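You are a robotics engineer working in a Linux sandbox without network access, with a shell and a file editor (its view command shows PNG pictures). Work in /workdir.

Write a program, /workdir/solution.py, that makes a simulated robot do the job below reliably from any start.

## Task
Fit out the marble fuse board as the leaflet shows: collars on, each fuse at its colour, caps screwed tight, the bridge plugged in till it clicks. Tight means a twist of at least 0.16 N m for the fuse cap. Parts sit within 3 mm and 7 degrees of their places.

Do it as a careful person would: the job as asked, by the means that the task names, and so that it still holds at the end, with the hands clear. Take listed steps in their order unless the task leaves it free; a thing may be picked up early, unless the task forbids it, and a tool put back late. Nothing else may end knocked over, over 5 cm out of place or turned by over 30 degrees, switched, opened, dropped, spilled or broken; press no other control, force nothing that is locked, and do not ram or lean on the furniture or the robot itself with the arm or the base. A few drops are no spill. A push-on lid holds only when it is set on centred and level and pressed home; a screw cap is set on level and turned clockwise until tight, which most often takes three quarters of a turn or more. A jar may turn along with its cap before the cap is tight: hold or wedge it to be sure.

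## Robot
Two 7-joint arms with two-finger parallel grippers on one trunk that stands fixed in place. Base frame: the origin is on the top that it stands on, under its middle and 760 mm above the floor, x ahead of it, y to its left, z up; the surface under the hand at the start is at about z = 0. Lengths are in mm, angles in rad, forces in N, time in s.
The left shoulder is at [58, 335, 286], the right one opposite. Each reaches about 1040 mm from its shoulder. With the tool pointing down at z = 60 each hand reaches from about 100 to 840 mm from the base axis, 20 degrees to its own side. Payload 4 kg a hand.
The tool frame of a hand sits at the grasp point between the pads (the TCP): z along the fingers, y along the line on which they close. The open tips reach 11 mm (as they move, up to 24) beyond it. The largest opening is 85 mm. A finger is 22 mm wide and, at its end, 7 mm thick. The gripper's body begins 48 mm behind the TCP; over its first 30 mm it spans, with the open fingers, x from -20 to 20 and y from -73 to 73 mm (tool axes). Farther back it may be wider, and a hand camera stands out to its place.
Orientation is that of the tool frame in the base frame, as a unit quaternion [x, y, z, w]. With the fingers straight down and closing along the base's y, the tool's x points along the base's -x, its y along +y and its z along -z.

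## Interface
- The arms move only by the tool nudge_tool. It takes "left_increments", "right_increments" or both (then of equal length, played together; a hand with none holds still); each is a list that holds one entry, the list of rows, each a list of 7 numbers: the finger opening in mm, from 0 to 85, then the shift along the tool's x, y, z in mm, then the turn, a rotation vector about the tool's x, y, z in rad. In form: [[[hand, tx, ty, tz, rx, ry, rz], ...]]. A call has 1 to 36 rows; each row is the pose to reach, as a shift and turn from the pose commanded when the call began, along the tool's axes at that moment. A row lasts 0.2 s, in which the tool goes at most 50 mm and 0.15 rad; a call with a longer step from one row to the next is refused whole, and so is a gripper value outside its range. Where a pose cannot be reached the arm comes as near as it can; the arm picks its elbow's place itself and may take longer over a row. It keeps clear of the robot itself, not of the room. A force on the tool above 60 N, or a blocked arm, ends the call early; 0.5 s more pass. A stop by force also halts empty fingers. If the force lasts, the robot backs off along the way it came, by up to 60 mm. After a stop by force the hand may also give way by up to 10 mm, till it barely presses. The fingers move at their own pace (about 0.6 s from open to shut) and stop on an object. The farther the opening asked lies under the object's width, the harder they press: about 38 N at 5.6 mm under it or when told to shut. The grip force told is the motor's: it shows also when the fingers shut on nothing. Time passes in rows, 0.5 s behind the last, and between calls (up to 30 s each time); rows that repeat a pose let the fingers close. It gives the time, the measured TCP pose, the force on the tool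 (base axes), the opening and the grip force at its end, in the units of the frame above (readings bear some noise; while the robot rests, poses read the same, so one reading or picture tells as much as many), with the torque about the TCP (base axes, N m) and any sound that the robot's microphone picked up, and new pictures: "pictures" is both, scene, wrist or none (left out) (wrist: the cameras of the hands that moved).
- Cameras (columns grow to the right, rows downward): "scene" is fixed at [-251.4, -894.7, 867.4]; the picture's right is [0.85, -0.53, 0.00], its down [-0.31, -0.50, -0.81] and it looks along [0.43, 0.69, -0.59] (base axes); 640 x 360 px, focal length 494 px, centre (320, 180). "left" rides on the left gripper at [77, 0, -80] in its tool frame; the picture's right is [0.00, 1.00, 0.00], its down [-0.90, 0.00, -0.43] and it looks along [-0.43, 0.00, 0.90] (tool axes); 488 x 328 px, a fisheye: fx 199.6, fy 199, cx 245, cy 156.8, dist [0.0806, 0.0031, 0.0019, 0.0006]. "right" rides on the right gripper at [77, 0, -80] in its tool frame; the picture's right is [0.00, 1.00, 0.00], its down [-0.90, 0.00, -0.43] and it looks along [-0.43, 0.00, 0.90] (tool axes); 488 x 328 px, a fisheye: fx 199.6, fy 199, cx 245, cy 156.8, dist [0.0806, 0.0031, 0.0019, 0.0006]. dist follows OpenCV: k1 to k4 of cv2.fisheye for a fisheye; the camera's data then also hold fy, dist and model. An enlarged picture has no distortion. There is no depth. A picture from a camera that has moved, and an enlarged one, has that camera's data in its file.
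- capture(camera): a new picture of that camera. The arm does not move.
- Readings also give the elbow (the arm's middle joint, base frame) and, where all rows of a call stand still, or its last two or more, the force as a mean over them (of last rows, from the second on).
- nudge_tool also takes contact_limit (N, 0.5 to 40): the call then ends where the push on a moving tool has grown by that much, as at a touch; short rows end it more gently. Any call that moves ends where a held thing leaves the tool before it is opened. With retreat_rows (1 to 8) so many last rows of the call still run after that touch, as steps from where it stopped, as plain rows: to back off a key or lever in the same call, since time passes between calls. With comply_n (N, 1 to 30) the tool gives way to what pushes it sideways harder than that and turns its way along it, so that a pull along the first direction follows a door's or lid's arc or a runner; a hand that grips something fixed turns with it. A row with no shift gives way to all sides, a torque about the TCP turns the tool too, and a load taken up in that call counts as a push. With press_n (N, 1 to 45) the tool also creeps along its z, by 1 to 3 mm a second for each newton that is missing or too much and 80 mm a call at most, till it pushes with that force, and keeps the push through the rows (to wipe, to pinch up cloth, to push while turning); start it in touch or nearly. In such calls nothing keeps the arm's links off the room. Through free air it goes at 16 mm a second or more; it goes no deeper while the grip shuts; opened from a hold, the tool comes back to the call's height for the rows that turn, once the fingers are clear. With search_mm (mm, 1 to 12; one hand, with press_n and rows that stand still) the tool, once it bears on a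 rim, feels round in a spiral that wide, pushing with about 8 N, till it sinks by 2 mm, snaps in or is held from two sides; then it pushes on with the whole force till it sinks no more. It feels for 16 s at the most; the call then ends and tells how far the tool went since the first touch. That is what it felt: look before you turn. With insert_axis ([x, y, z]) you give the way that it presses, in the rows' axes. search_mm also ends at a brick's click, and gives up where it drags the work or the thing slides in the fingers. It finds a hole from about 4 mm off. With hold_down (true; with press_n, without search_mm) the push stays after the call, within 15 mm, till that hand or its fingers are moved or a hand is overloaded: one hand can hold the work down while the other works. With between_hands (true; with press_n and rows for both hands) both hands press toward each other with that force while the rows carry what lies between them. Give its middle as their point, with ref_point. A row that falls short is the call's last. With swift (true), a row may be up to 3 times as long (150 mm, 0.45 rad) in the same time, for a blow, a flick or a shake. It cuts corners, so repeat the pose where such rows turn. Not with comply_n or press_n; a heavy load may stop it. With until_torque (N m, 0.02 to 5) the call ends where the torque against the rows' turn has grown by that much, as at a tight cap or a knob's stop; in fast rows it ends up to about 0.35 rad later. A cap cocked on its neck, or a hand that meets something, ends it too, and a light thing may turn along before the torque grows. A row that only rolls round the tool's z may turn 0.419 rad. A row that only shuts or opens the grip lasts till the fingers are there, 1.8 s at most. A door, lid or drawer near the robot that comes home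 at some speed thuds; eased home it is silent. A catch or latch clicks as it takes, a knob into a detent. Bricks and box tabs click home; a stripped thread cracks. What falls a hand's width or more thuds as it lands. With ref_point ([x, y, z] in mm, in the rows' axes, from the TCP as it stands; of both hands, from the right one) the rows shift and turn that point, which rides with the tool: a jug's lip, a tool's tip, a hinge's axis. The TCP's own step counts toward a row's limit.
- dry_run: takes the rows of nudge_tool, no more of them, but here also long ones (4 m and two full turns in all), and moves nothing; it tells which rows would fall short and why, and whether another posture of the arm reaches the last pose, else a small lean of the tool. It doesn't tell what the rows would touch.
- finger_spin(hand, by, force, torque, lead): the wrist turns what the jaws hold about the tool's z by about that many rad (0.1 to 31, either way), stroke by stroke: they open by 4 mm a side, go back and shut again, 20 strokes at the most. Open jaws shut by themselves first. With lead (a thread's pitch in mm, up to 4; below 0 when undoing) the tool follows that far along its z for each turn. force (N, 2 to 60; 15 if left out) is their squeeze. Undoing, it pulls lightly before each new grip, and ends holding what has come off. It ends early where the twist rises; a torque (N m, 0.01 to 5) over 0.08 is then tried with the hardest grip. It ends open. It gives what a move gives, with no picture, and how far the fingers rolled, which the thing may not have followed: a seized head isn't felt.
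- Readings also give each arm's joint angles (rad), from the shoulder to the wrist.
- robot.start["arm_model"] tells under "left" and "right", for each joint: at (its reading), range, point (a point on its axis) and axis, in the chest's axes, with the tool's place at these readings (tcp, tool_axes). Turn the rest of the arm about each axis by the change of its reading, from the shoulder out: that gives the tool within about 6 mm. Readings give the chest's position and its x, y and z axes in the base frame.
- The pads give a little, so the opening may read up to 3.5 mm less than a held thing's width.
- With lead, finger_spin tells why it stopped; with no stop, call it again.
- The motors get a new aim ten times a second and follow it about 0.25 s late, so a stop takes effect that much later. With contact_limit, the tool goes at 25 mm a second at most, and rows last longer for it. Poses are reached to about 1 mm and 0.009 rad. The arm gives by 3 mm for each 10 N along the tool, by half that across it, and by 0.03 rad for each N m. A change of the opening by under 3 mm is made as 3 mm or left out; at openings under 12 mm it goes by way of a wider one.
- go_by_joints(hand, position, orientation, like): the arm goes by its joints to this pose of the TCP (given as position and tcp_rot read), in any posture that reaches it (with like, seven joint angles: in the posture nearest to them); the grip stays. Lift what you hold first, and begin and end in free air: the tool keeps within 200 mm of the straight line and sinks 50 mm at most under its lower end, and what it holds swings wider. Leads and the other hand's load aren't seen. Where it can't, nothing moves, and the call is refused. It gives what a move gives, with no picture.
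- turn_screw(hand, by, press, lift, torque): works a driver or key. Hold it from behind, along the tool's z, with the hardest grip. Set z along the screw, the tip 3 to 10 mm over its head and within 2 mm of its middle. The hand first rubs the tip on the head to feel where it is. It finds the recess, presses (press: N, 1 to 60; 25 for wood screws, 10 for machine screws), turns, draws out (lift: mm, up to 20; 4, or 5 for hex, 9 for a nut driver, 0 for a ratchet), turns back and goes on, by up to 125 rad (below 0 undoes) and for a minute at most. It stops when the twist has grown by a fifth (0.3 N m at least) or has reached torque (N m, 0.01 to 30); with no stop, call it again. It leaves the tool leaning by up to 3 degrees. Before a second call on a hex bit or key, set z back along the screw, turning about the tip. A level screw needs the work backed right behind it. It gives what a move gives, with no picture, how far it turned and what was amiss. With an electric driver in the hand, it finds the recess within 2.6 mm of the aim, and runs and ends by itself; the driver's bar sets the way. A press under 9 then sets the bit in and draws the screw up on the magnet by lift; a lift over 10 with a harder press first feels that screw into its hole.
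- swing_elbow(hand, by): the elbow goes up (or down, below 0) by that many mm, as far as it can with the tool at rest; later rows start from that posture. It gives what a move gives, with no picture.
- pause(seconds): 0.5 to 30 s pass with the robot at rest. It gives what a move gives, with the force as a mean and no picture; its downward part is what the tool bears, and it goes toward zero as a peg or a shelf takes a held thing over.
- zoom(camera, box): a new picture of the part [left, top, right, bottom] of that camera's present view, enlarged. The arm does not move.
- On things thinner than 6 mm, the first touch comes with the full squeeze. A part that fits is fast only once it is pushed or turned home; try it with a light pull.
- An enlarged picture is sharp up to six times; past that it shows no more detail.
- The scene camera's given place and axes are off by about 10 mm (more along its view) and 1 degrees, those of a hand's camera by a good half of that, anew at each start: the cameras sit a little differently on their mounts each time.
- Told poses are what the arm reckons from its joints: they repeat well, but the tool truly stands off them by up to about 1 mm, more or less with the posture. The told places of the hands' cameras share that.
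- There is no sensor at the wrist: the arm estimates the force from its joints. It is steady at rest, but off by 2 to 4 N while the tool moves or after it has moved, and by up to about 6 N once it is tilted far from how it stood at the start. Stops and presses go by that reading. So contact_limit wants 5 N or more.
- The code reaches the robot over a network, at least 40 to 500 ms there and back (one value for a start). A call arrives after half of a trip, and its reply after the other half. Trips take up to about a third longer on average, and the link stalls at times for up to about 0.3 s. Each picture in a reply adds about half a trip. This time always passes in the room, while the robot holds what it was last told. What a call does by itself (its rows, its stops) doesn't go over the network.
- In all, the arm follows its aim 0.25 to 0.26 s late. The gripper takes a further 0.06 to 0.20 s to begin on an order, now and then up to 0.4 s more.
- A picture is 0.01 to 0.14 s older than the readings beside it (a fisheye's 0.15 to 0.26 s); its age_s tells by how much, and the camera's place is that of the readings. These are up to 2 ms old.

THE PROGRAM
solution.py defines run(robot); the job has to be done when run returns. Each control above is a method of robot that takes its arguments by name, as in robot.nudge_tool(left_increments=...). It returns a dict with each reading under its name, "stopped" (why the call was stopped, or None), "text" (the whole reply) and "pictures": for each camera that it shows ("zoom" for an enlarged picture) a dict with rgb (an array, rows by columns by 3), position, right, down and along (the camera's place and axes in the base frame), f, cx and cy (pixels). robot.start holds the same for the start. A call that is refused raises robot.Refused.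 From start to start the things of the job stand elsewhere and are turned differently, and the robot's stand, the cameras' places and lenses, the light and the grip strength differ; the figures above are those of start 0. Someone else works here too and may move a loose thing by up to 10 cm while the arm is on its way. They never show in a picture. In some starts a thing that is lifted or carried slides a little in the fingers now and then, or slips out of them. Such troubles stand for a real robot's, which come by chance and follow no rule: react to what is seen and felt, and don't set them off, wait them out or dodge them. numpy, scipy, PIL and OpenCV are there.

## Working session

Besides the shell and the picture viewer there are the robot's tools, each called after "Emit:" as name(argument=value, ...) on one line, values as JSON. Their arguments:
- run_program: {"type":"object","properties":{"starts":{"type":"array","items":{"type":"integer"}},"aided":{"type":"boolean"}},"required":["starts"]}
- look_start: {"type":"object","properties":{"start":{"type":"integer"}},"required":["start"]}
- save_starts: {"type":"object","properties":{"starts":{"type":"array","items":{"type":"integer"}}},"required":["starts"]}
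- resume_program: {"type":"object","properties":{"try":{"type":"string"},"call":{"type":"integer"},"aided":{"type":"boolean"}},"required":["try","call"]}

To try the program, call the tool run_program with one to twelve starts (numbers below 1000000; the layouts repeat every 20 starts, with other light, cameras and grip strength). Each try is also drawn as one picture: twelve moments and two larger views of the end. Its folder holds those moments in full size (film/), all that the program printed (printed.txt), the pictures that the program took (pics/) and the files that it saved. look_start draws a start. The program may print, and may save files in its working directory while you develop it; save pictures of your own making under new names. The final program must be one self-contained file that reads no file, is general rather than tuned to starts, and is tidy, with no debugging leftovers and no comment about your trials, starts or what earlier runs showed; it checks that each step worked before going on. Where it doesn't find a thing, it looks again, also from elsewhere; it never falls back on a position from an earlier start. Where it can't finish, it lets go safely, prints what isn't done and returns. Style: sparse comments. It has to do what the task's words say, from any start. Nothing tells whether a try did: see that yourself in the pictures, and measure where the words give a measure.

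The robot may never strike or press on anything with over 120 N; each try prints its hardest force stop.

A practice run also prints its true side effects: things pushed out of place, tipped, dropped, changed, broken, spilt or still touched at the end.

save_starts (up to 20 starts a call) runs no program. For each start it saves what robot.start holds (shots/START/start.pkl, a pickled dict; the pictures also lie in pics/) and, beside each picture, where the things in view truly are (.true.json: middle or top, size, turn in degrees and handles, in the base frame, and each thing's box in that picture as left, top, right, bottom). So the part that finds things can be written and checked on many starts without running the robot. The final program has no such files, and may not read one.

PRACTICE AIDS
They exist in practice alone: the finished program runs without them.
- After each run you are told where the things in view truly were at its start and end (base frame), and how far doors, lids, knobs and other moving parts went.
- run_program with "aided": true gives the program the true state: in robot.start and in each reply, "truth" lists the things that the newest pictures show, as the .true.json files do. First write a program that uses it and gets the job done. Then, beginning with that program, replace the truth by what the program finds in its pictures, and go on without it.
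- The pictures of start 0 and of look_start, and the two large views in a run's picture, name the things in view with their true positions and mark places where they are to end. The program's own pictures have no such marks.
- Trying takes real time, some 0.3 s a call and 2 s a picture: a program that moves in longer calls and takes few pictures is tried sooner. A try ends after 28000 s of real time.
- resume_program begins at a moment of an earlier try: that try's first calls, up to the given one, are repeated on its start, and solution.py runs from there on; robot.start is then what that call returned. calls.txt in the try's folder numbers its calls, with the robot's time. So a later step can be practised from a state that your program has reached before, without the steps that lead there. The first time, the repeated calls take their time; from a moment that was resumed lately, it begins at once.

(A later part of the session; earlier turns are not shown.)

```bash
cd /workdir; cat > summ.py <<'E'
import json,pickle,glob,sys
for s in range(20):
    th={}
    for c in ['scene','right','left']:
        for t in json.load(open(f'shots/{s}/pics/000_{c}.true.json'))['things']:
            th[(t['name'],tuple(t['centre']))]=t
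    st=pickle.load(open(f'shots/{s}/start.pkl','rb'))
    print('== start',s,'L',st['left_position'],st['left_tcp_rot'],'R',st['right_position'],st['right_tcp_rot'],'chest',st['chest position'],'cam',st['pictures']['scene']['position'])
    for k in sorted(th):
        t=th[k]
        print('   ',t['name'],t['centre'],t.get('size'),t.get('yaw'),t.get('tilt'),t.get('foot_top_z'))
E
python3 summ.py
```

```text
== start 0 L [475.4, 263.1, 296.5] [0.0, 1.0, 0.0, 0.0] R [368.0, -78.9, 353.3] [0.0, 1.0, 0.001, 0.001] chest [0.1, -0.1, 285.8] cam [-251.4 -894.7  867.4]
    blue fuse [300.0, 365.0, 35.0] [22.0, 22.0, 50.0] -90.0 0 [10.0, 60.0]
    coffee mill crank [600.0, 36.0, 237.0] None None None None
    fuse board leaflet [584.0, -157.0, 133.0] [420.0, 193.0, 265.0] -89.0 0 [0.0, 265.0]
    fuse cap [188.0, -328.0, 28.0] [38.0, 38.0, 36.0] -70.0 0 [10.0, 46.0]
    fuse cap [225.0, -230.0, 28.0] [38.0, 38.0, 36.0] -90.0 0 [10.0, 46.0]
    fuse cap [282.0, -205.0, 28.0] [38.0, 38.0, 36.0] 88.0 0 [10.0, 46.0]
    fuse rack [260.0, 290.0, 16.0] [230.0, 150.0, 32.0] -90.0 0 [0.0, 32.0]
    green fuse [300.0, 290.0, 35.0] [22.0, 22.0, 50.0] -90.0 0 [10.0, 60.0]
    marble fuse board [257.0, 17.0, 30.0] [214.0, 150.0, 60.0] -87.0 0 [0.0, 60.0]
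    nutcracker [463.0, 448.0, 29.0] [90.0, 345.0, 58.0] -90.0 0 [0.0, 59.0]
    nutcracker lever [603.0, 448.0, 200.0] None None None None
    red fuse [300.0, 215.0, 35.0] [22.0, 22.0, 50.0] -90.0 0 [10.0, 60.0]
    socket collar [209.0, 183.0, 19.0] [50.0, 50.0, 18.0] -104.0 0 [10.0, 28.0]
    socket collar [225.0, 290.0, 19.0] [50.0, 50.0, 18.0] -90.0 0 [10.0, 28.0]
    socket collar [225.0, 365.0, 19.0] [50.0, 50.0, 18.0] -90.0 0 [10.0, 28.0]
    two pin bridge [304.0, -374.0, 9.0] [40.0, 18.0, 42.0] -139.0 90 [0.0, 18.0]
== start 1 L [443.9, 442.6, 301.8] [0.0, 1.0, 0.0, 0.0] R [374.0, -41.1, 287.8] [0.0, 1.0, 0.0, 0.0] chest [-0.1, -0.1, 285.8] cam [ -94.8 -670.  1130.7]
    blue fuse [350.0, 415.0, 35.0] [22.0, 22.0, 50.0] -90.0 0 [10.0, 60.0]
    cap board [304.0, -178.0, 13.0] [230.0, 150.0, 26.0] -89.0 0 [0.0, 26.0]
    coffee mill crank [650.0, 86.0, 237.0] None None None None
    crisper box [475.0, 656.0, 86.0] [200.0, 400.0, 170.0] -90.0 0 [0.0, 173.0]
    fuse cap [239.0, -175.0, 28.0] [38.0, 38.0, 36.0] -89.0 0 [10.0, 46.0]
    fuse cap [247.0, -104.0, 28.0] [38.0, 38.0, 36.0] 131.0 0 [10.0, 46.0]
    fuse cap [252.0, -349.0, 18.0] [38.0, 38.0, 36.0] 43.0 0 [0.0, 36.0]
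    green fuse [350.0, 340.0, 35.0] [22.0, 22.0, 50.0] -90.0 0 [10.0, 60.0]
    marble fuse board [310.0, 80.0, 30.0] [214.0, 150.0, 60.0] -90.0 0 [0.0, 60.0]
    nutcracker [513.0, 498.0, 29.0] [90.0, 345.0, 58.0] -90.0 0 [0.0, 59.0]
    nutcracker lever [652.0, 498.0, 200.0] None None None None
    red fuse [350.0, 265.0, 35.0] [22.0, 22.0, 50.0] -90.0 0 [10.0, 60.0]
    socket collar [257.0, 451.0, 19.0] [50.0, 50.0, 18.0] 144.0 0 [10.0, 28.0]
    socket collar [275.0, 265.0, 19.0] [50.0, 50.0, 18.0] -90.0 0 [10.0, 28.0]
    socket collar [275.0, 340.0, 19.0] [50.0, 50.0, 18.0] -90.0 0 [10.0, 28.0]
    two pin bridge [341.0, -329.0, 9.0] [40.0, 18.0, 42.0] -53.0 90 [0.0, 18.0]
== start 2 L [385.9, 249.4, 334.2] [0.001, 1.0, 0.0, 0.001] R [366.6, -84.7, 340.6] [-0.001, 1.0, 0.0, 0.0] chest [0.0, 0.2, 285.9] cam [ 105.2 -783.6  637.6]
    blue fuse [300.0, 365.0, 35.0] [22.0, 22.0, 50.0] -90.0 0 [10.0, 60.0]
    cap board [260.0, -230.0, 13.0] [230.0, 150.0, 26.0] -90.0 0 [0.0, 26.0]
    coffee mill crank [600.0, 36.0, 237.0] None None None None
    fuse board leaflet [597.0, -159.0, 133.0] [420.0, 193.0, 265.0] -87.0 0 [0.0, 265.0]
    fuse cap [194.0, -206.0, 28.0] [38.0, 38.0, 36.0] 162.0 0 [10.0, 46.0]
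    fuse cap [209.0, -427.0, 18.0] [38.0, 38.0, 36.0] -50.0 180 [0.0, 36.0]
    fuse cap [268.0, -233.0, 28.0] [38.0, 38.0, 36.0] 36.0 0 [10.0, 46.0]
    fuse rack [260.0, 290.0, 16.0] [230.0, 150.0, 32.0] -90.0 0 [0.0, 32.0]
    green fuse [300.0, 290.0, 35.0] [22.0, 22.0, 50.0] -90.0 0 [10.0, 60.0]
    marble fuse board [281.0, 25.0, 30.0] [214.0, 150.0, 60.0] 80.0 0 [0.0, 60.0]
    nutcracker lever [603.0, 448.0, 200.0] None None None None
    red fuse [300.0, 215.0, 35.0] [22.0, 22.0, 50.0] -90.0 0 [10.0, 60.0]
    socket collar [202.0, 219.0, 19.0] [50.0, 50.0, 18.0] 12.0 0 [10.0, 28.0]
    socket collar [225.0, 290.0, 19.0] [50.0, 50.0, 18.0] -90.0 0 [10.0, 28.0]
    socket collar [225.0, 365.0, 19.0] [50.0, 50.0, 18.0] -90.0 0 [10.0, 28.0]
    two pin bridge [284.0, -376.0, 9.0] [40.0, 18.0, 42.0] 78.0 90 [0.0, 18.0]
== start 3 L [474.7, 264.8, 283.6] [0.0, 1.0, 0.0, 0.0] R [429.4, -164.8, 340.4] [-0.001, 1.0, -0.001, -0.001] chest [-0.0, -0.2, 286.0] cam [ 236.4 -811.5  790. ]
    blue fuse [350.0, 315.0, 35.0] [22.0, 22.0, 50.0] -90.0 0 [10.0, 60.0]
    coffee mill crank [650.0, -14.0, 237.0] None None None None
    crisper box [475.0, 556.0, 86.0] [200.0, 400.0, 170.0] -90.0 0 [0.0, 173.0]
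    fuse cap [248.0, -382.0, 28.0] [38.0, 38.0, 36.0] -179.0 0 [10.0, 46.0]
    fuse cap [271.0, -238.0, 28.0] [38.0, 38.0, 36.0] 47.0 0 [10.0, 46.0]
    fuse cap [332.0, -298.0, 28.0] [38.0, 38.0, 36.0] 4.0 0 [10.0, 46.0]
    fuse rack [310.0, 240.0, 16.0] [230.0, 150.0, 32.0] -90.0 0 [0.0, 32.0]
    green fuse [416.0, 211.0, 11.0] [22.0, 22.0, 50.0] 92.0 90 [-4.0, 26.0]
    marble fuse board [352.0, -17.0, 30.0] [214.0, 150.0, 60.0] 85.0 0 [0.0, 60.0]
    nutcracker [513.0, 398.0, 29.0] [90.0, 345.0, 58.0] -90.0 0 [0.0, 59.0]
    nutcracker lever [652.0, 398.0, 200.0] None None None None
    red fuse [350.0, 165.0, 35.0] [22.0, 22.0, 50.0] -90.0 0 [10.0, 60.0]
    socket collar [271.0, 325.0, 19.0] [50.0, 50.0, 18.0] 25.0 0 [10.0, 28.0]
    socket collar [275.0, 165.0, 19.0] [50.0, 50.0, 18.0] -90.0 0 [10.0, 28.0]
    socket collar [275.0, 240.0, 19.0] [50.0, 50.0, 18.0] -90.0 0 [10.0, 28.0]
    two pin bridge [350.0, -355.0, 33.0] [40.0, 18.0, 42.0] -90.0 0 [12.0, 54.0]
== start 4 L [439.0, 320.9, 267.2] [-0.001, 1.0, -0.001, 0.001] R [456.9, -54.1, 252.2] [0.001, 1.0, 0.0, 0.0] chest [-0.0, -0.1, 285.8] cam [-332.8 -436.5  850. ]
    blue fuse [206.0, 345.0, 35.0] [22.0, 22.0, 50.0] 43.0 0 [10.0, 60.0]
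    coffee mill crank [550.0, 36.0, 237.0] None None None None
    fuse board leaflet [537.0, -290.0, 133.0] [420.0, 193.0, 265.0] -94.0 0 [0.0, 265.0]
    fuse cap [139.0, -243.0, 28.0] [38.0, 38.0, 36.0] 30.0 0 [10.0, 46.0]
    fuse cap [175.0, -155.0, 28.0] [38.0, 38.0, 36.0] -90.0 0 [10.0, 46.0]
    fuse cap [198.0, -400.0, 18.0] [38.0, 38.0, 36.0] 48.0 0 [0.0, 36.0]
    fuse rack [210.0, 290.0, 16.0] [230.0, 150.0, 32.0] -90.0 0 [0.0, 32.0]
    green fuse [250.0, 290.0, 35.0] [22.0, 22.0, 50.0] -90.0 0 [10.0, 60.0]
    marble fuse board [211.0, 20.0, 30.0] [214.0, 150.0, 60.0] -96.0 0 [0.0, 60.0]
    nutcracker [413.0, 448.0, 29.0] [90.0, 345.0, 58.0] -90.0 0 [0.0, 59.0]
    nutcracker lever [552.0, 448.0, 200.0] None None None None
    red fuse [250.0, 215.0, 35.0] [22.0, 22.0, 50.0] -90.0 0 [10.0, 60.0]
    socket collar [175.0, 215.0, 19.0] [50.0, 50.0, 18.0] -90.0 0 [10.0, 28.0]
    socket collar [175.0, 290.0, 19.0] [50.0, 50.0, 18.0] -90.0 0 [10.0, 28.0]
    socket collar [176.0, 402.0, 19.0] [50.0, 50.0, 18.0] -177.0 0 [10.0, 28.0]
    two pin bridge [214.0, -288.0, 19.0] [40.0, 18.0, 42.0] -13.0 90 [10.0, 28.0]
== start 5 L [483.8, 317.8, 333.8] [-0.001, 1.0, 0.0, 0.001] R [443.7, -120.3, 287.6] [0.003, 1.0, 0.002, -0.001] chest [-0.3, 0.0, 285.8] cam [ -128.4 -1001.2  1540.6]
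    blue fuse [350.0, 365.0, 35.0] [22.0, 22.0, 50.0] -90.0 0 [10.0, 60.0]
    cap board [310.0, -230.0, 13.0] [230.0, 150.0, 26.0] -90.0 0 [0.0, 26.0]
    coffee mill crank [650.0, 36.0, 237.0] None None None None
    fuse board leaflet [638.0, -297.0, 133.0] [420.0, 193.0, 265.0] -83.0 0 [0.0, 265.0]
    fuse cap [249.0, -129.0, 28.0] [38.0, 38.0, 36.0] -163.0 0 [10.0, 46.0]
    fuse cap [317.0, -305.0, 28.0] [38.0, 38.0, 36.0] 134.0 0 [10.0, 46.0]
    fuse cap [326.0, -227.0, 28.0] [38.0, 38.0, 36.0] 162.0 0 [10.0, 46.0]
    green fuse [350.0, 290.0, 35.0] [22.0, 22.0, 50.0] -90.0 0 [10.0, 60.0]
    marble fuse board [329.0, 50.0, 30.0] [214.0, 150.0, 60.0] -8.0 0 [0.0, 60.0]
    nutcracker [513.0, 448.0, 29.0] [90.0, 345.0, 58.0] -90.0 0 [0.0, 59.0]
    nutcracker lever [652.0, 448.0, 200.0] None None None None
    red fuse [350.0, 215.0, 35.0] [22.0, 22.0, 50.0] -90.0 0 [10.0, 60.0]
    socket collar [275.0, 290.0, 19.0] [50.0, 50.0, 18.0] -90.0 0 [10.0, 28.0]
    socket collar [299.0, 218.0, 19.0] [50.0, 50.0, 18.0] 180.0 0 [10.0, 28.0]
    socket collar [300.0, 370.0, 19.0] [50.0, 50.0, 18.0] -5.0 0 [10.0, 28.0]
    two pin bridge [368.0, -374.0, 9.0] [40.0, 18.0, 42.0] -173.0 90 [0.0, 18.0]
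== start 6 L [395.7, 234.3, 324.1] [0.0, 1.0, 0.0, 0.0] R [456.3, -56.0, 266.3] [0.001, 1.0, 0.0, 0.0] chest [-0.2, -0.1, 285.8] cam [ -398.5 -1209.   1204.7]
    blue fuse [350.0, 365.0, 35.0] [22.0, 22.0, 50.0] -90.0 0 [10.0, 60.0]
    cap board [306.0, -239.0, 13.0] [230.0, 150.0, 26.0] -92.0 0 [0.0, 26.0]
    coffee mill crank [650.0, 36.0, 237.0] None None None None
    fuse board leaflet [635.0, -319.0, 133.0] [420.0, 193.0, 265.0] -91.0 0 [0.0, 265.0]
    fuse cap [247.0, -329.0, 28.0] [38.0, 38.0, 36.0] 180.0 0 [10.0, 46.0]
    fuse cap [271.0, -238.0, 28.0] [38.0, 38.0, 36.0] -92.0 0 [10.0, 46.0]
    fuse cap [294.0, -153.0, 28.0] [38.0, 38.0, 36.0] 124.0 0 [10.0, 46.0]
    fuse rack [310.0, 290.0, 16.0] [230.0, 150.0, 32.0] -90.0 0 [0.0, 32.0]
    green fuse [350.0, 290.0, 35.0] [22.0, 22.0, 50.0] -90.0 0 [10.0, 60.0]
    marble fuse board [354.0, 23.0, 30.0] [214.0, 150.0, 60.0] -178.0 0 [0.0, 60.0]
    nutcracker lever [653.0, 448.0, 200.0] None None None None
    red fuse [350.0, 215.0, 35.0] [22.0, 22.0, 50.0] -90.0 0 [10.0, 60.0]
    socket collar [275.0, 215.0, 19.0] [50.0, 50.0, 18.0] -90.0 0 [10.0, 28.0]
    socket collar [275.0, 290.0, 19.0] [50.0, 50.0, 18.0] -90.0 0 [10.0, 28.0]
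    socket collar [275.0, 365.0, 19.0] [50.0, 50.0, 18.0] -90.0 0 [10.0, 28.0]
    two pin bridge [316.0, -380.0, 13.0] [40.0, 18.0, 42.0] 135.0 80 [-2.0, 29.0]
== start 7 L [456.6, 295.0, 261.0] [0.0, 1.0, 0.0, 0.0] R [446.5, -110.0, 276.2] [0.001, 1.0, 0.0, 0.001] chest [0.0, -0.0, 285.8] cam [-457.8 1165.5 1224.1]
    blue fuse [300.0, 365.0, 35.0] [22.0, 22.0, 50.0] -90.0 0 [10.0, 60.0]
    coffee mill crank [600.0, 36.0, 237.0] None None None None
    fuse board leaflet [581.0, -302.0, 133.0] [420.0, 193.0, 265.0] -93.0 0 [0.0, 265.0]
    fuse cap [200.0, -336.0, 28.0] [38.0, 38.0, 36.0] 88.0 0 [10.0, 46.0]
    fuse cap [218.0, -142.0, 28.0] [38.0, 38.0, 36.0] -77.0 0 [10.0, 46.0]
    fuse cap [250.0, -225.0, 28.0] [38.0, 38.0, 36.0] 43.0 0 [10.0, 46.0]
    fuse rack [260.0, 290.0, 16.0] [230.0, 150.0, 32.0] -90.0 0 [0.0, 32.0]
    green fuse [330.0, 318.0, 35.0] [22.0, 22.0, 50.0] 27.0 0 [10.0, 60.0]
    marble fuse board [259.0, 20.0, 30.0] [214.0, 150.0, 60.0] -92.0 0 [0.0, 60.0]
    nutcracker [463.0, 448.0, 29.0] [90.0, 345.0, 58.0] -90.0 0 [0.0, 59.0]
    nutcracker lever [602.0, 448.0, 200.0] None None None None
    red fuse [300.0, 215.0, 35.0] [22.0, 22.0, 50.0] -90.0 0 [10.0, 60.0]
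    socket collar [211.0, 398.0, 19.0] [50.0, 50.0, 18.0] -146.0 0 [10.0, 28.0]
    socket collar [239.0, 298.0, 19.0] [50.0, 50.0, 18.0] -170.0 0 [10.0, 28.0]
    socket collar [240.0, 193.0, 19.0] [50.0, 50.0, 18.0] -146.0 0 [10.0, 28.0]
    two pin bridge [282.0, -382.0, 9.0] [40.0, 18.0, 42.0] -176.0 90 [0.0, 18.0]
== start 8 L [412.6, 354.0, 317.3] [0.0, 1.0, 0.0, 0.001] R [446.4, -110.7, 278.2] [-0.001, 1.0, 0.001, 0.0] chest [-0.1, 0.1, 285.8] cam [-196.6 -775.4 1095.1]
    blue fuse [300.0, 365.0, 35.0] [22.0, 22.0, 50.0] -90.0 0 [10.0, 60.0]
    coffee mill crank [600.0, 36.0, 237.0] None None None None
    fuse board leaflet [603.0, -272.0, 133.0] [420.0, 193.0, 265.0] -95.0 0 [0.0, 265.0]
    fuse cap [190.0, -322.0, 28.0] [38.0, 38.0, 36.0] -89.0 0 [10.0, 46.0]
    fuse cap [273.0, -139.0, 28.0] [38.0, 38.0, 36.0] -67.0 0 [10.0, 46.0]
    fuse cap [280.0, -232.0, 28.0] [38.0, 38.0, 36.0] 75.0 0 [10.0, 46.0]
    fuse rack [260.0, 290.0, 16.0] [230.0, 150.0, 32.0] -90.0 0 [0.0, 32.0]
    green fuse [300.0, 290.0, 35.0] [22.0, 22.0, 50.0] -90.0 0 [10.0, 60.0]
    marble fuse board [303.0, 37.0, 30.0] [214.0, 150.0, 60.0] 72.0 0 [0.0, 60.0]
    nutcracker [463.0, 448.0, 29.0] [90.0, 345.0, 58.0] -90.0 0 [0.0, 59.0]
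    nutcracker lever [603.0, 448.0, 200.0] None None None None
    red fuse [300.0, 215.0, 35.0] [22.0, 22.0, 50.0] -90.0 0 [10.0, 60.0]
    socket collar [200.0, 436.0, 9.0] [50.0, 50.0, 18.0] -155.0 0 [0.0, 18.0]
    socket collar [210.0, 281.0, 19.0] [50.0, 50.0, 18.0] 5.0 0 [10.0, 28.0]
    socket collar [225.0, 215.0, 19.0] [50.0, 50.0, 18.0] -90.0 0 [10.0, 28.0]
    two pin bridge [303.0, -361.0, 15.0] [40.0, 18.0, 42.0] 106.0 86 [-1.0, 30.0]
== start 9 L [456.7, 294.6, 348.7] [0.0, 1.0, 0.0, 0.0] R [365.2, -90.0, 343.6] [0.0, 1.0, 0.0, 0.0] chest [-0.2, 0.1, 286.0] cam [-534.9 -842.8 1397.9]
    blue fuse [350.0, 365.0, 35.0] [22.0, 22.0, 50.0] -90.0 0 [10.0, 60.0]
    cap board [310.0, -230.0, 13.0] [230.0, 150.0, 26.0] -90.0 0 [0.0, 26.0]
    coffee mill crank [650.0, 36.0, 237.0] None None None None
    fuse cap [207.0, -410.0, 18.0] [38.0, 38.0, 36.0] -7.0 180 [0.0, 36.0]
    fuse cap [243.0, -222.0, 28.0] [38.0, 38.0, 36.0] -38.0 0 [10.0, 46.0]
    fuse cap [300.0, -157.0, 28.0] [38.0, 38.0, 36.0] -172.0 0 [10.0, 46.0]
    fuse rack [310.0, 290.0, 16.0] [230.0, 150.0, 32.0] -90.0 0 [0.0, 32.0]
    green fuse [350.0, 290.0, 35.0] [22.0, 22.0, 50.0] -90.0 0 [10.0, 60.0]
    marble fuse board [352.0, 29.0, 30.0] [214.0, 150.0, 60.0] 57.0 0 [0.0, 60.0]
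    nutcracker [513.0, 448.0, 29.0] [90.0, 345.0, 58.0] -90.0 0 [0.0, 59.0]
    nutcracker lever [653.0, 448.0, 200.0] None None None None
    red fuse [350.0, 215.0, 35.0] [22.0, 22.0, 50.0] -90.0 0 [10.0, 60.0]
    socket collar [239.0, 314.0, 19.0] [50.0, 50.0, 18.0] -137.0 0 [10.0, 28.0]
    socket collar [275.0, 215.0, 19.0] [50.0, 50.0, 18.0] -90.0 0 [10.0, 28.0]
    socket collar [275.0, 431.0, 9.0] [50.0, 50.0, 18.0] -37.0 0 [0.0, 18.0]
    two pin bridge [318.0, -367.0, 9.0] [40.0, 18.0, 42.0] -90.0 90 [0.0, 18.0]
== start 10 L [427.3, 169.7, 303.2] [0.0, 1.0, 0.0, 0.0] R [433.2, -155.7, 275.7] [0.0, 1.0, -0.001, 0.002] chest [0.0, -0.0, 285.7] cam [ -80.8 -717.6 1245.5]
    blue fuse [350.0, 315.0, 35.0] [22.0, 22.0, 50.0] -90.0 0 [10.0, 60.0]
    cap board [310.0, -280.0, 13.0] [230.0, 150.0, 26.0] -90.0 0 [0.0, 26.0]
    coffee mill crank [650.0, -14.0, 237.0] None None None None
    fuse board leaflet [635.0, -338.0, 133.0] [420.0, 193.0, 265.0] -93.0 0 [0.0, 265.0]
    fuse cap [241.0, -361.0, 28.0] [38.0, 38.0, 36.0] 37.0 0 [10.0, 46.0]
    fuse cap [272.0, -187.0, 28.0] [38.0, 38.0, 36.0] -78.0 0 [10.0, 46.0]
    fuse cap [312.0, -278.0, 28.0] [38.0, 38.0, 36.0] 47.0 0 [10.0, 46.0]
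    fuse rack [310.0, 240.0, 16.0] [230.0, 150.0, 32.0] -90.0 0 [0.0, 32.0]
    green fuse [350.0, 240.0, 35.0] [22.0, 22.0, 50.0] -90.0 0 [10.0, 60.0]
    marble fuse board [309.0, -25.0, 30.0] [214.0, 150.0, 60.0] -97.0 0 [0.0, 60.0]
    nutcracker lever [653.0, 398.0, 200.0] None None None None
    red fuse [350.0, 165.0, 35.0] [22.0, 22.0, 50.0] -90.0 0 [10.0, 60.0]
    socket collar [240.0, 337.0, 19.0] [50.0, 50.0, 18.0] 162.0 4 [8.0, 30.0]
    socket collar [275.0, 256.0, 19.0] [50.0, 50.0, 18.0] 22.0 0 [10.0, 28.0]
    socket collar [296.0, 134.0, 19.0] [50.0, 50.0, 18.0] -6.0 0 [10.0, 28.0]
    two pin bridge [354.0, -407.0, 15.0] [40.0, 18.0, 42.0] 88.0 91 [0.0, 31.0]
== start 11 L [471.5, 270.6, 321.4] [0.0, 1.0, 0.001, 0.0] R [424.6, -176.5, 352.7] [0.0, 1.0, 0.0, 0.0] chest [0.1, 0.2, 285.8] cam [-383.9 1080.7 1271.4]
    blue fuse [350.0, 315.0, 35.0] [22.0, 22.0, 50.0] -90.0 0 [10.0, 60.0]
    cap board [310.0, -280.0, 13.0] [230.0, 150.0, 26.0] -90.0 0 [0.0, 26.0]
    coffee mill crank [650.0, -14.0, 237.0] None None None None
    fuse cap [261.0, -175.0, 28.0] [38.0, 38.0, 36.0] -111.0 0 [10.0, 46.0]
    fuse cap [276.0, -264.0, 28.0] [38.0, 38.0, 36.0] -52.0 0 [10.0, 46.0]
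    fuse cap [278.0, -336.0, 28.0] [38.0, 38.0, 36.0] 35.0 0 [10.0, 46.0]
    fuse rack [310.0, 240.0, 16.0] [230.0, 150.0, 32.0] -90.0 0 [0.0, 32.0]
    green fuse [350.0, 240.0, 35.0] [22.0, 22.0, 50.0] -90.0 0 [10.0, 60.0]
    marble fuse board [350.0, -16.0, 30.0] [214.0, 150.0, 60.0] 98.0 0 [0.0, 60.0]
    nutcracker [513.0, 398.0, 29.0] [90.0, 345.0, 58.0] -90.0 0 [0.0, 59.0]
    nutcracker lever [652.0, 398.0, 200.0] None None None None
    red fuse [350.0, 165.0, 35.0] [22.0, 22.0, 50.0] -90.0 0 [10.0, 60.0]
    socket collar [275.0, 165.0, 19.0] [50.0, 50.0, 18.0] -90.0 0 [10.0, 28.0]
    socket collar [275.0, 240.0, 19.0] [50.0, 50.0, 18.0] -90.0 0 [10.0, 28.0]
    socket collar [288.0, 343.0, 19.0] [50.0, 50.0, 18.0] -57.0 0 [10.0, 28.0]
    two pin bridge [295.0, -436.0, 9.0] [40.0, 18.0, 42.0] 23.0 90 [0.0, 18.0]
== start 12 L [444.3, 118.9, 323.1] [0.0, 1.0, 0.0, 0.0] R [490.8, -233.4, 297.9] [0.001, 1.0, 0.0, 0.001] chest [0.0, -0.0, 285.8] cam [-249.5  347.4  913.2]
    blue fuse [300.0, 265.0, 35.0] [22.0, 22.0, 50.0] -90.0 0 [10.0, 60.0]
    cap board [251.0, -324.0, 13.0] [230.0, 150.0, 26.0] -88.0 0 [0.0, 26.0]
    coffee mill crank [600.0, -64.0, 237.0] None None None None
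    fuse board leaflet [580.0, -345.0, 133.0] [420.0, 193.0, 265.0] -86.0 0 [0.0, 265.0]
    fuse cap [212.0, -226.0, 28.0] [38.0, 38.0, 36.0] -177.0 0 [10.0, 46.0]
    fuse cap [245.0, -307.0, 28.0] [38.0, 38.0, 36.0] -160.0 0 [10.0, 46.0]
    fuse cap [247.0, -434.0, 28.0] [38.0, 38.0, 36.0] -176.0 0 [10.0, 46.0]
    fuse rack [260.0, 190.0, 16.0] [230.0, 150.0, 32.0] -90.0 0 [0.0, 32.0]
    green fuse [300.0, 190.0, 35.0] [22.0, 22.0, 50.0] -90.0 0 [10.0, 60.0]
    marble fuse board [296.0, -68.0, 30.0] [214.0, 150.0, 60.0] -25.0 0 [0.0, 60.0]
    nutcracker lever [603.0, 348.0, 200.0] None None None None
    red fuse [300.0, 115.0, 35.0] [22.0, 22.0, 50.0] -90.0 0 [10.0, 60.0]
    socket collar [213.0, 325.0, 14.0] [50.0, 50.0, 18.0] -127.0 14 [-3.0, 32.0]
    socket collar [217.0, 242.0, 19.0] [50.0, 50.0, 18.0] 127.0 0 [10.0, 28.0]
    socket collar [225.0, 115.0, 19.0] [50.0, 50.0, 18.0] -90.0 0 [10.0, 28.0]
    two pin bridge [256.0, -375.0, 19.0] [40.0, 18.0, 42.0] -89.0 90 [10.0, 28.0]
== start 13 L [510.2, 365.0, 294.9] [0.001, 1.0, 0.0, 0.002] R [441.1, -131.7, 336.6] [-0.001, 1.0, 0.0, 0.0] chest [-0.2, 0.0, 285.8] cam [ -74.2 -874.4 1101.1]
    blue fuse [300.0, 365.0, 35.0] [22.0, 22.0, 50.0] -90.0 0 [10.0, 60.0]
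    coffee mill crank [600.0, 36.0, 237.0] None None None None
    crisper box [425.0, 606.0, 86.0] [200.0, 400.0, 170.0] -90.0 0 [0.0, 173.0]
    fuse board leaflet [612.0, -291.0, 133.0] [420.0, 193.0, 265.0] -92.0 0 [0.0, 265.0]
    fuse cap [194.0, -248.0, 28.0] [38.0, 38.0, 36.0] 174.0 0 [10.0, 46.0]
    fuse cap [216.0, -322.0, 28.0] [38.0, 38.0, 36.0] -63.0 0 [10.0, 46.0]
    fuse cap [252.0, -186.0, 28.0] [38.0, 38.0, 36.0] -61.0 0 [10.0, 46.0]
    green fuse [300.0, 290.0, 35.0] [22.0, 22.0, 50.0] -90.0 0 [10.0, 60.0]
    marble fuse board [277.0, -11.0, 30.0] [214.0, 150.0, 60.0] 0.0 0 [0.0, 60.0]
    nutcracker [463.0, 448.0, 29.0] [90.0, 345.0, 58.0] -90.0 0 [0.0, 59.0]
    nutcracker lever [602.0, 448.0, 200.0] None None None None
    red fuse [300.0, 215.0, 35.0] [22.0, 22.0, 50.0] -90.0 0 [10.0, 60.0]
    socket collar [195.0, 414.0, 15.0] [50.0, 50.0, 18.0] -37.0 16 [-3.0, 34.0]
    socket collar [225.0, 215.0, 19.0] [50.0, 50.0, 18.0] -90.0 0 [10.0, 28.0]
    socket collar [225.0, 290.0, 19.0] [50.0, 50.0, 18.0] -90.0 0 [10.0, 28.0]
    two pin bridge [317.0, -389.0, 9.0] [40.0, 18.0, 42.0] 80.0 90 [0.0, 18.0]
== start 14 L [477.6, 356.9, 316.6] [0.0, 1.0, 0.0, 0.0] R [440.8, -129.3, 313.0] [0.0, 1.0, 0.0, 0.0] chest [0.1, -0.1, 285.8] cam [-510.9 -823.9  903.9]
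    blue fuse [300.0, 365.0, 35.0] [22.0, 22.0, 50.0] -90.0 0 [10.0, 60.0]
    coffee mill crank [600.0, 36.0, 237.0] None None None None
    crisper box [425.0, 606.0, 86.0] [200.0, 400.0, 170.0] -90.0 0 [0.0, 173.0]
    fuse board leaflet [572.0, -292.0, 133.0] [420.0, 193.0, 265.0] -93.0 0 [0.0, 265.0]
    fuse cap [195.0, -160.0, 28.0] [38.0, 38.0, 36.0] 83.0 0 [10.0, 46.0]
    fuse cap [213.0, -371.0, 18.0] [38.0, 38.0, 36.0] -119.0 0 [0.0, 36.0]
    fuse cap [225.0, -230.0, 28.0] [38.0, 38.0, 36.0] -90.0 0 [10.0, 46.0]
    green fuse [300.0, 290.0, 35.0] [22.0, 22.0, 50.0] -90.0 0 [10.0, 60.0]
    marble fuse board [267.0, 15.0, 30.0] [214.0, 150.0, 60.0] -96.0 0 [0.0, 60.0]
    nutcracker [463.0, 448.0, 29.0] [90.0, 345.0, 58.0] -90.0 0 [0.0, 59.0]
    nutcracker lever [603.0, 448.0, 200.0] None None None None
    red fuse [300.0, 215.0, 35.0] [22.0, 22.0, 50.0] -90.0 0 [10.0, 60.0]
    socket collar [198.0, 428.0, 14.0] [50.0, 50.0, 18.0] -38.0 13 [-3.0, 31.0]
    socket collar [225.0, 290.0, 19.0] [50.0, 50.0, 18.0] -90.0 0 [10.0, 28.0]
    socket collar [231.0, 197.0, 19.0] [50.0, 50.0, 18.0] -59.0 0 [10.0, 28.0]
    two pin bridge [273.0, -376.0, 9.0] [40.0, 18.0, 42.0] -72.0 90 [0.0, 18.0]
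== start 15 L [519.8, 245.2, 259.6] [0.003, 1.0, -0.001, -0.001] R [437.6, -139.6, 312.4] [0.0, 1.0, 0.001, 0.001] chest [0.1, -0.2, 286.0] cam [-695.2 -963.4 1132.8]
    blue fuse [350.0, 315.0, 35.0] [22.0, 22.0, 50.0] -90.0 0 [10.0, 60.0]
    coffee mill crank [650.0, -14.0, 237.0] None None None None
    fuse board leaflet [622.0, -330.0, 133.0] [420.0, 193.0, 265.0] -101.0 0 [0.0, 265.0]
    fuse cap [251.0, -313.0, 28.0] [38.0, 38.0, 36.0] -131.0 0 [10.0, 46.0]
    fuse cap [281.0, -391.0, 28.0] [38.0, 38.0, 36.0] 25.0 0 [10.0, 46.0]
    fuse cap [325.0, -230.0, 28.0] [38.0, 38.0, 36.0] 177.0 0 [10.0, 46.0]
    fuse rack [310.0, 240.0, 16.0] [230.0, 150.0, 32.0] -90.0 0 [0.0, 32.0]
    green fuse [350.0, 240.0, 35.0] [22.0, 22.0, 50.0] -90.0 0 [10.0, 60.0]
    marble fuse board [341.0, -18.0, 30.0] [214.0, 150.0, 60.0] -76.0 0 [0.0, 60.0]
    nutcracker [513.0, 398.0, 29.0] [90.0, 345.0, 58.0] -90.0 0 [0.0, 59.0]
    nutcracker lever [653.0, 398.0, 200.0] None None None None
    red fuse [350.0, 165.0, 35.0] [22.0, 22.0, 50.0] -90.0 0 [10.0, 60.0]
    socket collar [267.0, 158.0, 19.0] [50.0, 50.0, 18.0] -81.0 0 [10.0, 28.0]
    socket collar [275.0, 240.0, 19.0] [50.0, 50.0, 18.0] -90.0 0 [10.0, 28.0]
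    socket collar [275.0, 315.0, 19.0] [50.0, 50.0, 18.0] -90.0 0 [10.0, 28.0]
    two pin bridge [348.0, -372.0, 33.0] [40.0, 18.0, 42.0] -93.0 0 [12.0, 54.0]
== start 16 L [502.0, 375.3, 354.2] [0.0, 1.0, -0.001, 0.0] R [453.2, -80.0, 293.9] [0.0, 1.0, 0.0, 0.001] chest [0.1, -0.0, 285.9] cam [ -520.2 -1112.9  1187.6]
    blue fuse [300.0, 365.0, 35.0] [22.0, 22.0, 50.0] -90.0 0 [10.0, 60.0]
    coffee mill crank [600.0, 36.0, 237.0] None None None None
    crisper box [425.0, 606.0, 86.0] [200.0, 400.0, 170.0] -90.0 0 [0.0, 173.0]
    fuse board leaflet [577.0, -263.0, 133.0] [420.0, 193.0, 265.0] -96.0 0 [0.0, 265.0]
    fuse cap [188.0, -320.0, 28.0] [38.0, 38.0, 36.0] -124.0 0 [10.0, 46.0]
    fuse cap [199.0, -224.0, 28.0] [38.0, 38.0, 36.0] 44.0 0 [10.0, 46.0]
    fuse cap [202.0, -129.0, 28.0] [38.0, 38.0, 36.0] -166.0 0 [10.0, 46.0]
    green fuse [300.0, 290.0, 35.0] [22.0, 22.0, 50.0] -90.0 0 [10.0, 60.0]
    marble fuse board [259.0, 35.0, 30.0] [214.0, 150.0, 60.0] -80.0 0 [0.0, 60.0]
    nutcracker [463.0, 448.0, 29.0] [90.0, 345.0, 58.0] -90.0 0 [0.0, 59.0]
    nutcracker lever [603.0, 448.0, 200.0] None None None None
    red fuse [267.0, 219.0, 35.0] [22.0, 22.0, 50.0] -23.0 0 [10.0, 60.0]
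    socket collar [199.0, 212.0, 19.0] [50.0, 50.0, 18.0] -176.0 0 [10.0, 28.0]
    socket collar [225.0, 290.0, 19.0] [50.0, 50.0, 18.0] -90.0 0 [10.0, 28.0]
    socket collar [240.0, 385.0, 19.0] [50.0, 50.0, 18.0] -109.0 0 [10.0, 28.0]
    two pin bridge [243.0, -382.0, 9.0] [40.0, 18.0, 42.0] -67.0 90 [0.0, 18.0]
== start 17 L [433.0, 154.5, 290.1] [0.0, 1.0, 0.0, 0.0] R [498.9, -214.8, 252.2] [0.0, 1.0, 0.0, 0.0] chest [0.0, -0.1, 285.9] cam [ -26.6   50.4 1032.3]
    blue fuse [300.0, 315.0, 35.0] [22.0, 22.0, 50.0] -90.0 0 [10.0, 60.0]
    cap board [261.0, -298.0, 13.0] [230.0, 150.0, 26.0] -90.0 0 [0.0, 26.0]
    coffee mill crank [600.0, -14.0, 237.0] None None None None
    fuse board leaflet [580.0, -302.0, 133.0] [420.0, 193.0, 265.0] -98.0 0 [0.0, 265.0]
    fuse cap [191.0, -387.0, 28.0] [38.0, 38.0, 36.0] 121.0 0 [10.0, 46.0]
    fuse cap [234.0, -316.0, 28.0] [38.0, 38.0, 36.0] 30.0 0 [10.0, 46.0]
    fuse cap [276.0, -238.0, 28.0] [38.0, 38.0, 36.0] 176.0 0 [10.0, 46.0]
    fuse rack [260.0, 240.0, 16.0] [230.0, 150.0, 32.0] -90.0 0 [0.0, 32.0]
    green fuse [300.0, 240.0, 35.0] [22.0, 22.0, 50.0] -90.0 0 [10.0, 60.0]
    marble fuse board [297.0, -36.0, 30.0] [214.0, 150.0, 60.0] 165.0 0 [0.0, 60.0]
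    nutcracker lever [603.0, 398.0, 200.0] None None None None
    red fuse [300.0, 165.0, 35.0] [22.0, 22.0, 50.0] -90.0 0 [10.0, 60.0]
    socket collar [200.0, 221.0, 19.0] [50.0, 50.0, 18.0] 164.0 0 [10.0, 28.0]
    socket collar [219.0, 346.0, 19.0] [50.0, 50.0, 18.0] -40.0 0 [10.0, 28.0]
    socket collar [227.0, 143.0, 19.0] [50.0, 50.0, 18.0] 98.0 0 [10.0, 28.0]
    two pin bridge [307.0, -451.0, 9.0] [40.0, 18.0, 42.0] -95.0 90 [0.0, 18.0]
== start 18 L [368.7, 275.1, 324.5] [0.0, 1.0, -0.001, 0.001] R [373.0, -55.2, 335.4] [0.001, 1.0, 0.001, 0.0] chest [0.1, 0.1, 285.6] cam [-945.4 1236.2 1460.7]
    blue fuse [350.0, 365.0, 35.0] [22.0, 22.0, 50.0] -90.0 0 [10.0, 60.0]
    cap board [305.0, -263.0, 13.0] [230.0, 150.0, 26.0] -91.0 0 [0.0, 26.0]
    coffee mill crank [650.0, 36.0, 237.0] None None None None
    fuse cap [290.0, -351.0, 28.0] [38.0, 38.0, 36.0] 47.0 0 [10.0, 46.0]
    fuse cap [312.0, -273.0, 28.0] [38.0, 38.0, 36.0] -143.0 0 [10.0, 46.0]
    fuse cap [321.0, -178.0, 28.0] [38.0, 38.0, 36.0] 130.0 0 [10.0, 46.0]
    fuse rack [310.0, 290.0, 16.0] [230.0, 150.0, 32.0] -90.0 0 [0.0, 32.0]
    green fuse [410.0, 312.0, 11.0] [22.0, 22.0, 50.0] -91.0 90 [-4.0, 26.0]
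    marble fuse board [316.0, 48.0, 30.0] [214.0, 150.0, 60.0] -87.0 0 [0.0, 60.0]
    nutcracker [513.0, 448.0, 29.0] [90.0, 345.0, 58.0] -90.0 0 [0.0, 59.0]
    nutcracker lever [653.0, 448.0, 200.0] None None None None
    red fuse [350.0, 215.0, 35.0] [22.0, 22.0, 50.0] -90.0 0 [10.0, 60.0]
    socket collar [275.0, 215.0, 19.0] [50.0, 50.0, 18.0] -90.0 0 [10.0, 28.0]
    socket collar [275.0, 290.0, 19.0] [50.0, 50.0, 18.0] -90.0 0 [10.0, 28.0]
    socket collar [275.0, 365.0, 19.0] [50.0, 50.0, 18.0] -90.0 0 [10.0, 28.0]
    two pin bridge [344.0, -338.0, 33.0] [40.0, 18.0, 42.0] -91.0 0 [12.0, 54.0]
== start 19 L [469.8, 272.8, 314.5] [0.001, 1.0, -0.001, 0.001] R [449.9, -95.8, 256.3] [0.0, 1.0, 0.0, 0.0] chest [-0.3, 0.0, 285.8] cam [ -641.4 -1115.7  1104. ]
    blue fuse [300.0, 365.0, 35.0] [22.0, 22.0, 50.0] -90.0 0 [10.0, 60.0]
    cap board [260.0, -230.0, 13.0] [230.0, 150.0, 26.0] -90.0 0 [0.0, 26.0]
    coffee mill crank [600.0, 36.0, 237.0] None None None None
    fuse board leaflet [586.0, -224.0, 133.0] [420.0, 193.0, 265.0] -87.0 0 [0.0, 265.0]
    fuse cap [190.0, -199.0, 28.0] [38.0, 38.0, 36.0] -69.0 0 [10.0, 46.0]
    fuse cap [257.0, -343.0, 28.0] [38.0, 38.0, 36.0] 124.0 0 [10.0, 46.0]
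    fuse cap [266.0, -245.0, 28.0] [38.0, 38.0, 36.0] 94.0 0 [10.0, 46.0]
    green fuse [300.0, 290.0, 35.0] [22.0, 22.0, 50.0] -90.0 0 [10.0, 60.0]
    marble fuse board [257.0, 30.0, 30.0] [214.0, 150.0, 60.0] -91.0 0 [0.0, 60.0]
    nutcracker [463.0, 448.0, 29.0] [90.0, 345.0, 58.0] -90.0 0 [0.0, 59.0]
    nutcracker lever [603.0, 448.0, 200.0] None None None None
    red fuse [300.0, 215.0, 35.0] [22.0, 22.0, 50.0] -90.0 0 [10.0, 60.0]
    socket collar [222.0, 420.0, 15.0] [50.0, 50.0, 18.0] 141.0 16 [-3.0, 33.0]
    socket collar [225.0, 191.0, 19.0] [50.0, 50.0, 18.0] -118.0 0 [10.0, 28.0]
    socket collar [225.0, 290.0, 19.0] [50.0, 50.0, 18.0] -90.0 0 [10.0, 28.0]
    two pin bridge [352.0, -345.0, 11.0] [40.0, 18.0, 42.0] -134.0 95 [0.0, 22.0]
```

```bash
cd /workdir; python3 -c "
import cv2,numpy as np
for k in range(4):
    ims=[cv2.imread(f'shots/{s}/pics/000_scene.png') for s in range(k*6,min(20,k*6+6))]
    while len(ims)<6: ims.append(ims[0]*0)
    cv2.imwrite(f'pics/sc{k}.png',np.vstack([np.hstack(ims[i:i+2]) for i in (0,2,4)]))
"
```

```text
(no output)
```

View /workdir/pics/sc0.png

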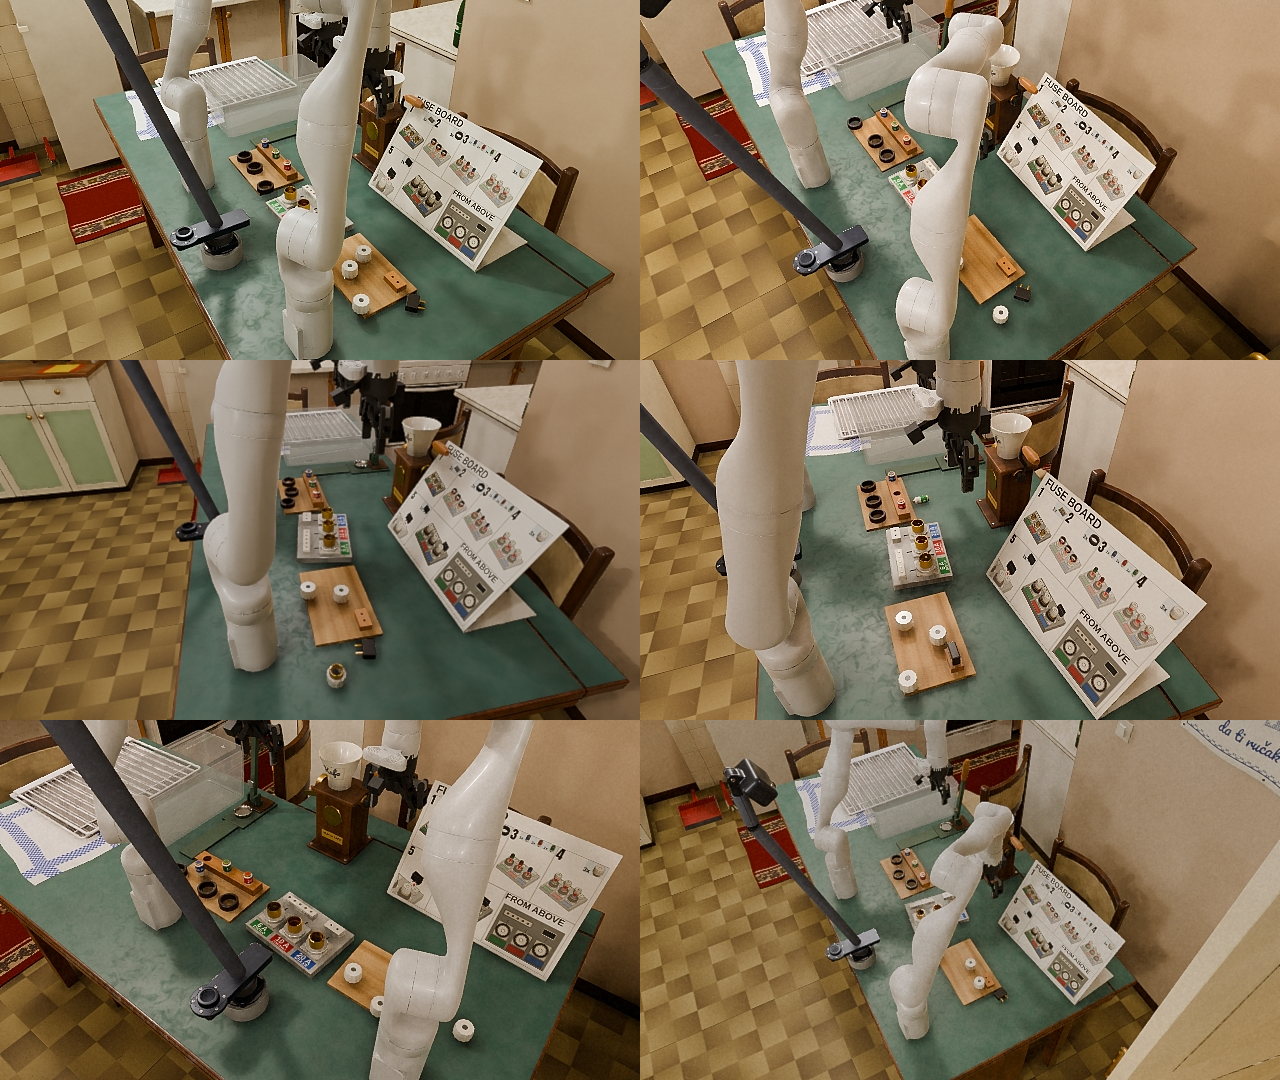

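Emit:
look_start(start=2)

```text
t: 0.0
left_position: [385.9, 249.4, 334.2]
left_tcp_rot: [0.001, 1.0, 0.0, 0.001]
left_force: [0.0, 0.1, 0.0]
left_torque: [-0.02, -0.01, 0.03]
left_width: 85.2
left_gripper_force: 0.1
left_joint angles: [-0.831, 0.583, -1.733, 1.677, 0.576, 1.569, 2.208]
left_elbow: [203.0, 506.2, 640.0]
right_position: [366.6, -84.7, 340.6]
right_tcp_rot: [-0.001, 1.0, 0.0, 0.0]
right_force: [0.0, 0.1, 0.0]
right_torque: [0.0, -0.02, 0.03]
right_width: 85.2
right_gripper_force: 0.1
right_joint angles: [0.428, 0.213, -0.307, 1.52, 0.065, 1.419, 2.403]
right_elbow: [141.0, -298.9, 698.1]
chest position: [0.0, 0.2, 285.9]
chest axes: [[1.0, -0.0002, 0.0], [0.0002, 1.0, 0.0], [0.0, 0.0, 1.0]]
pictures: runs/002_start2/pics/000_scene.png, runs/002_start2/pics/000_right.png, runs/002_start2/pics/000_left.png
```

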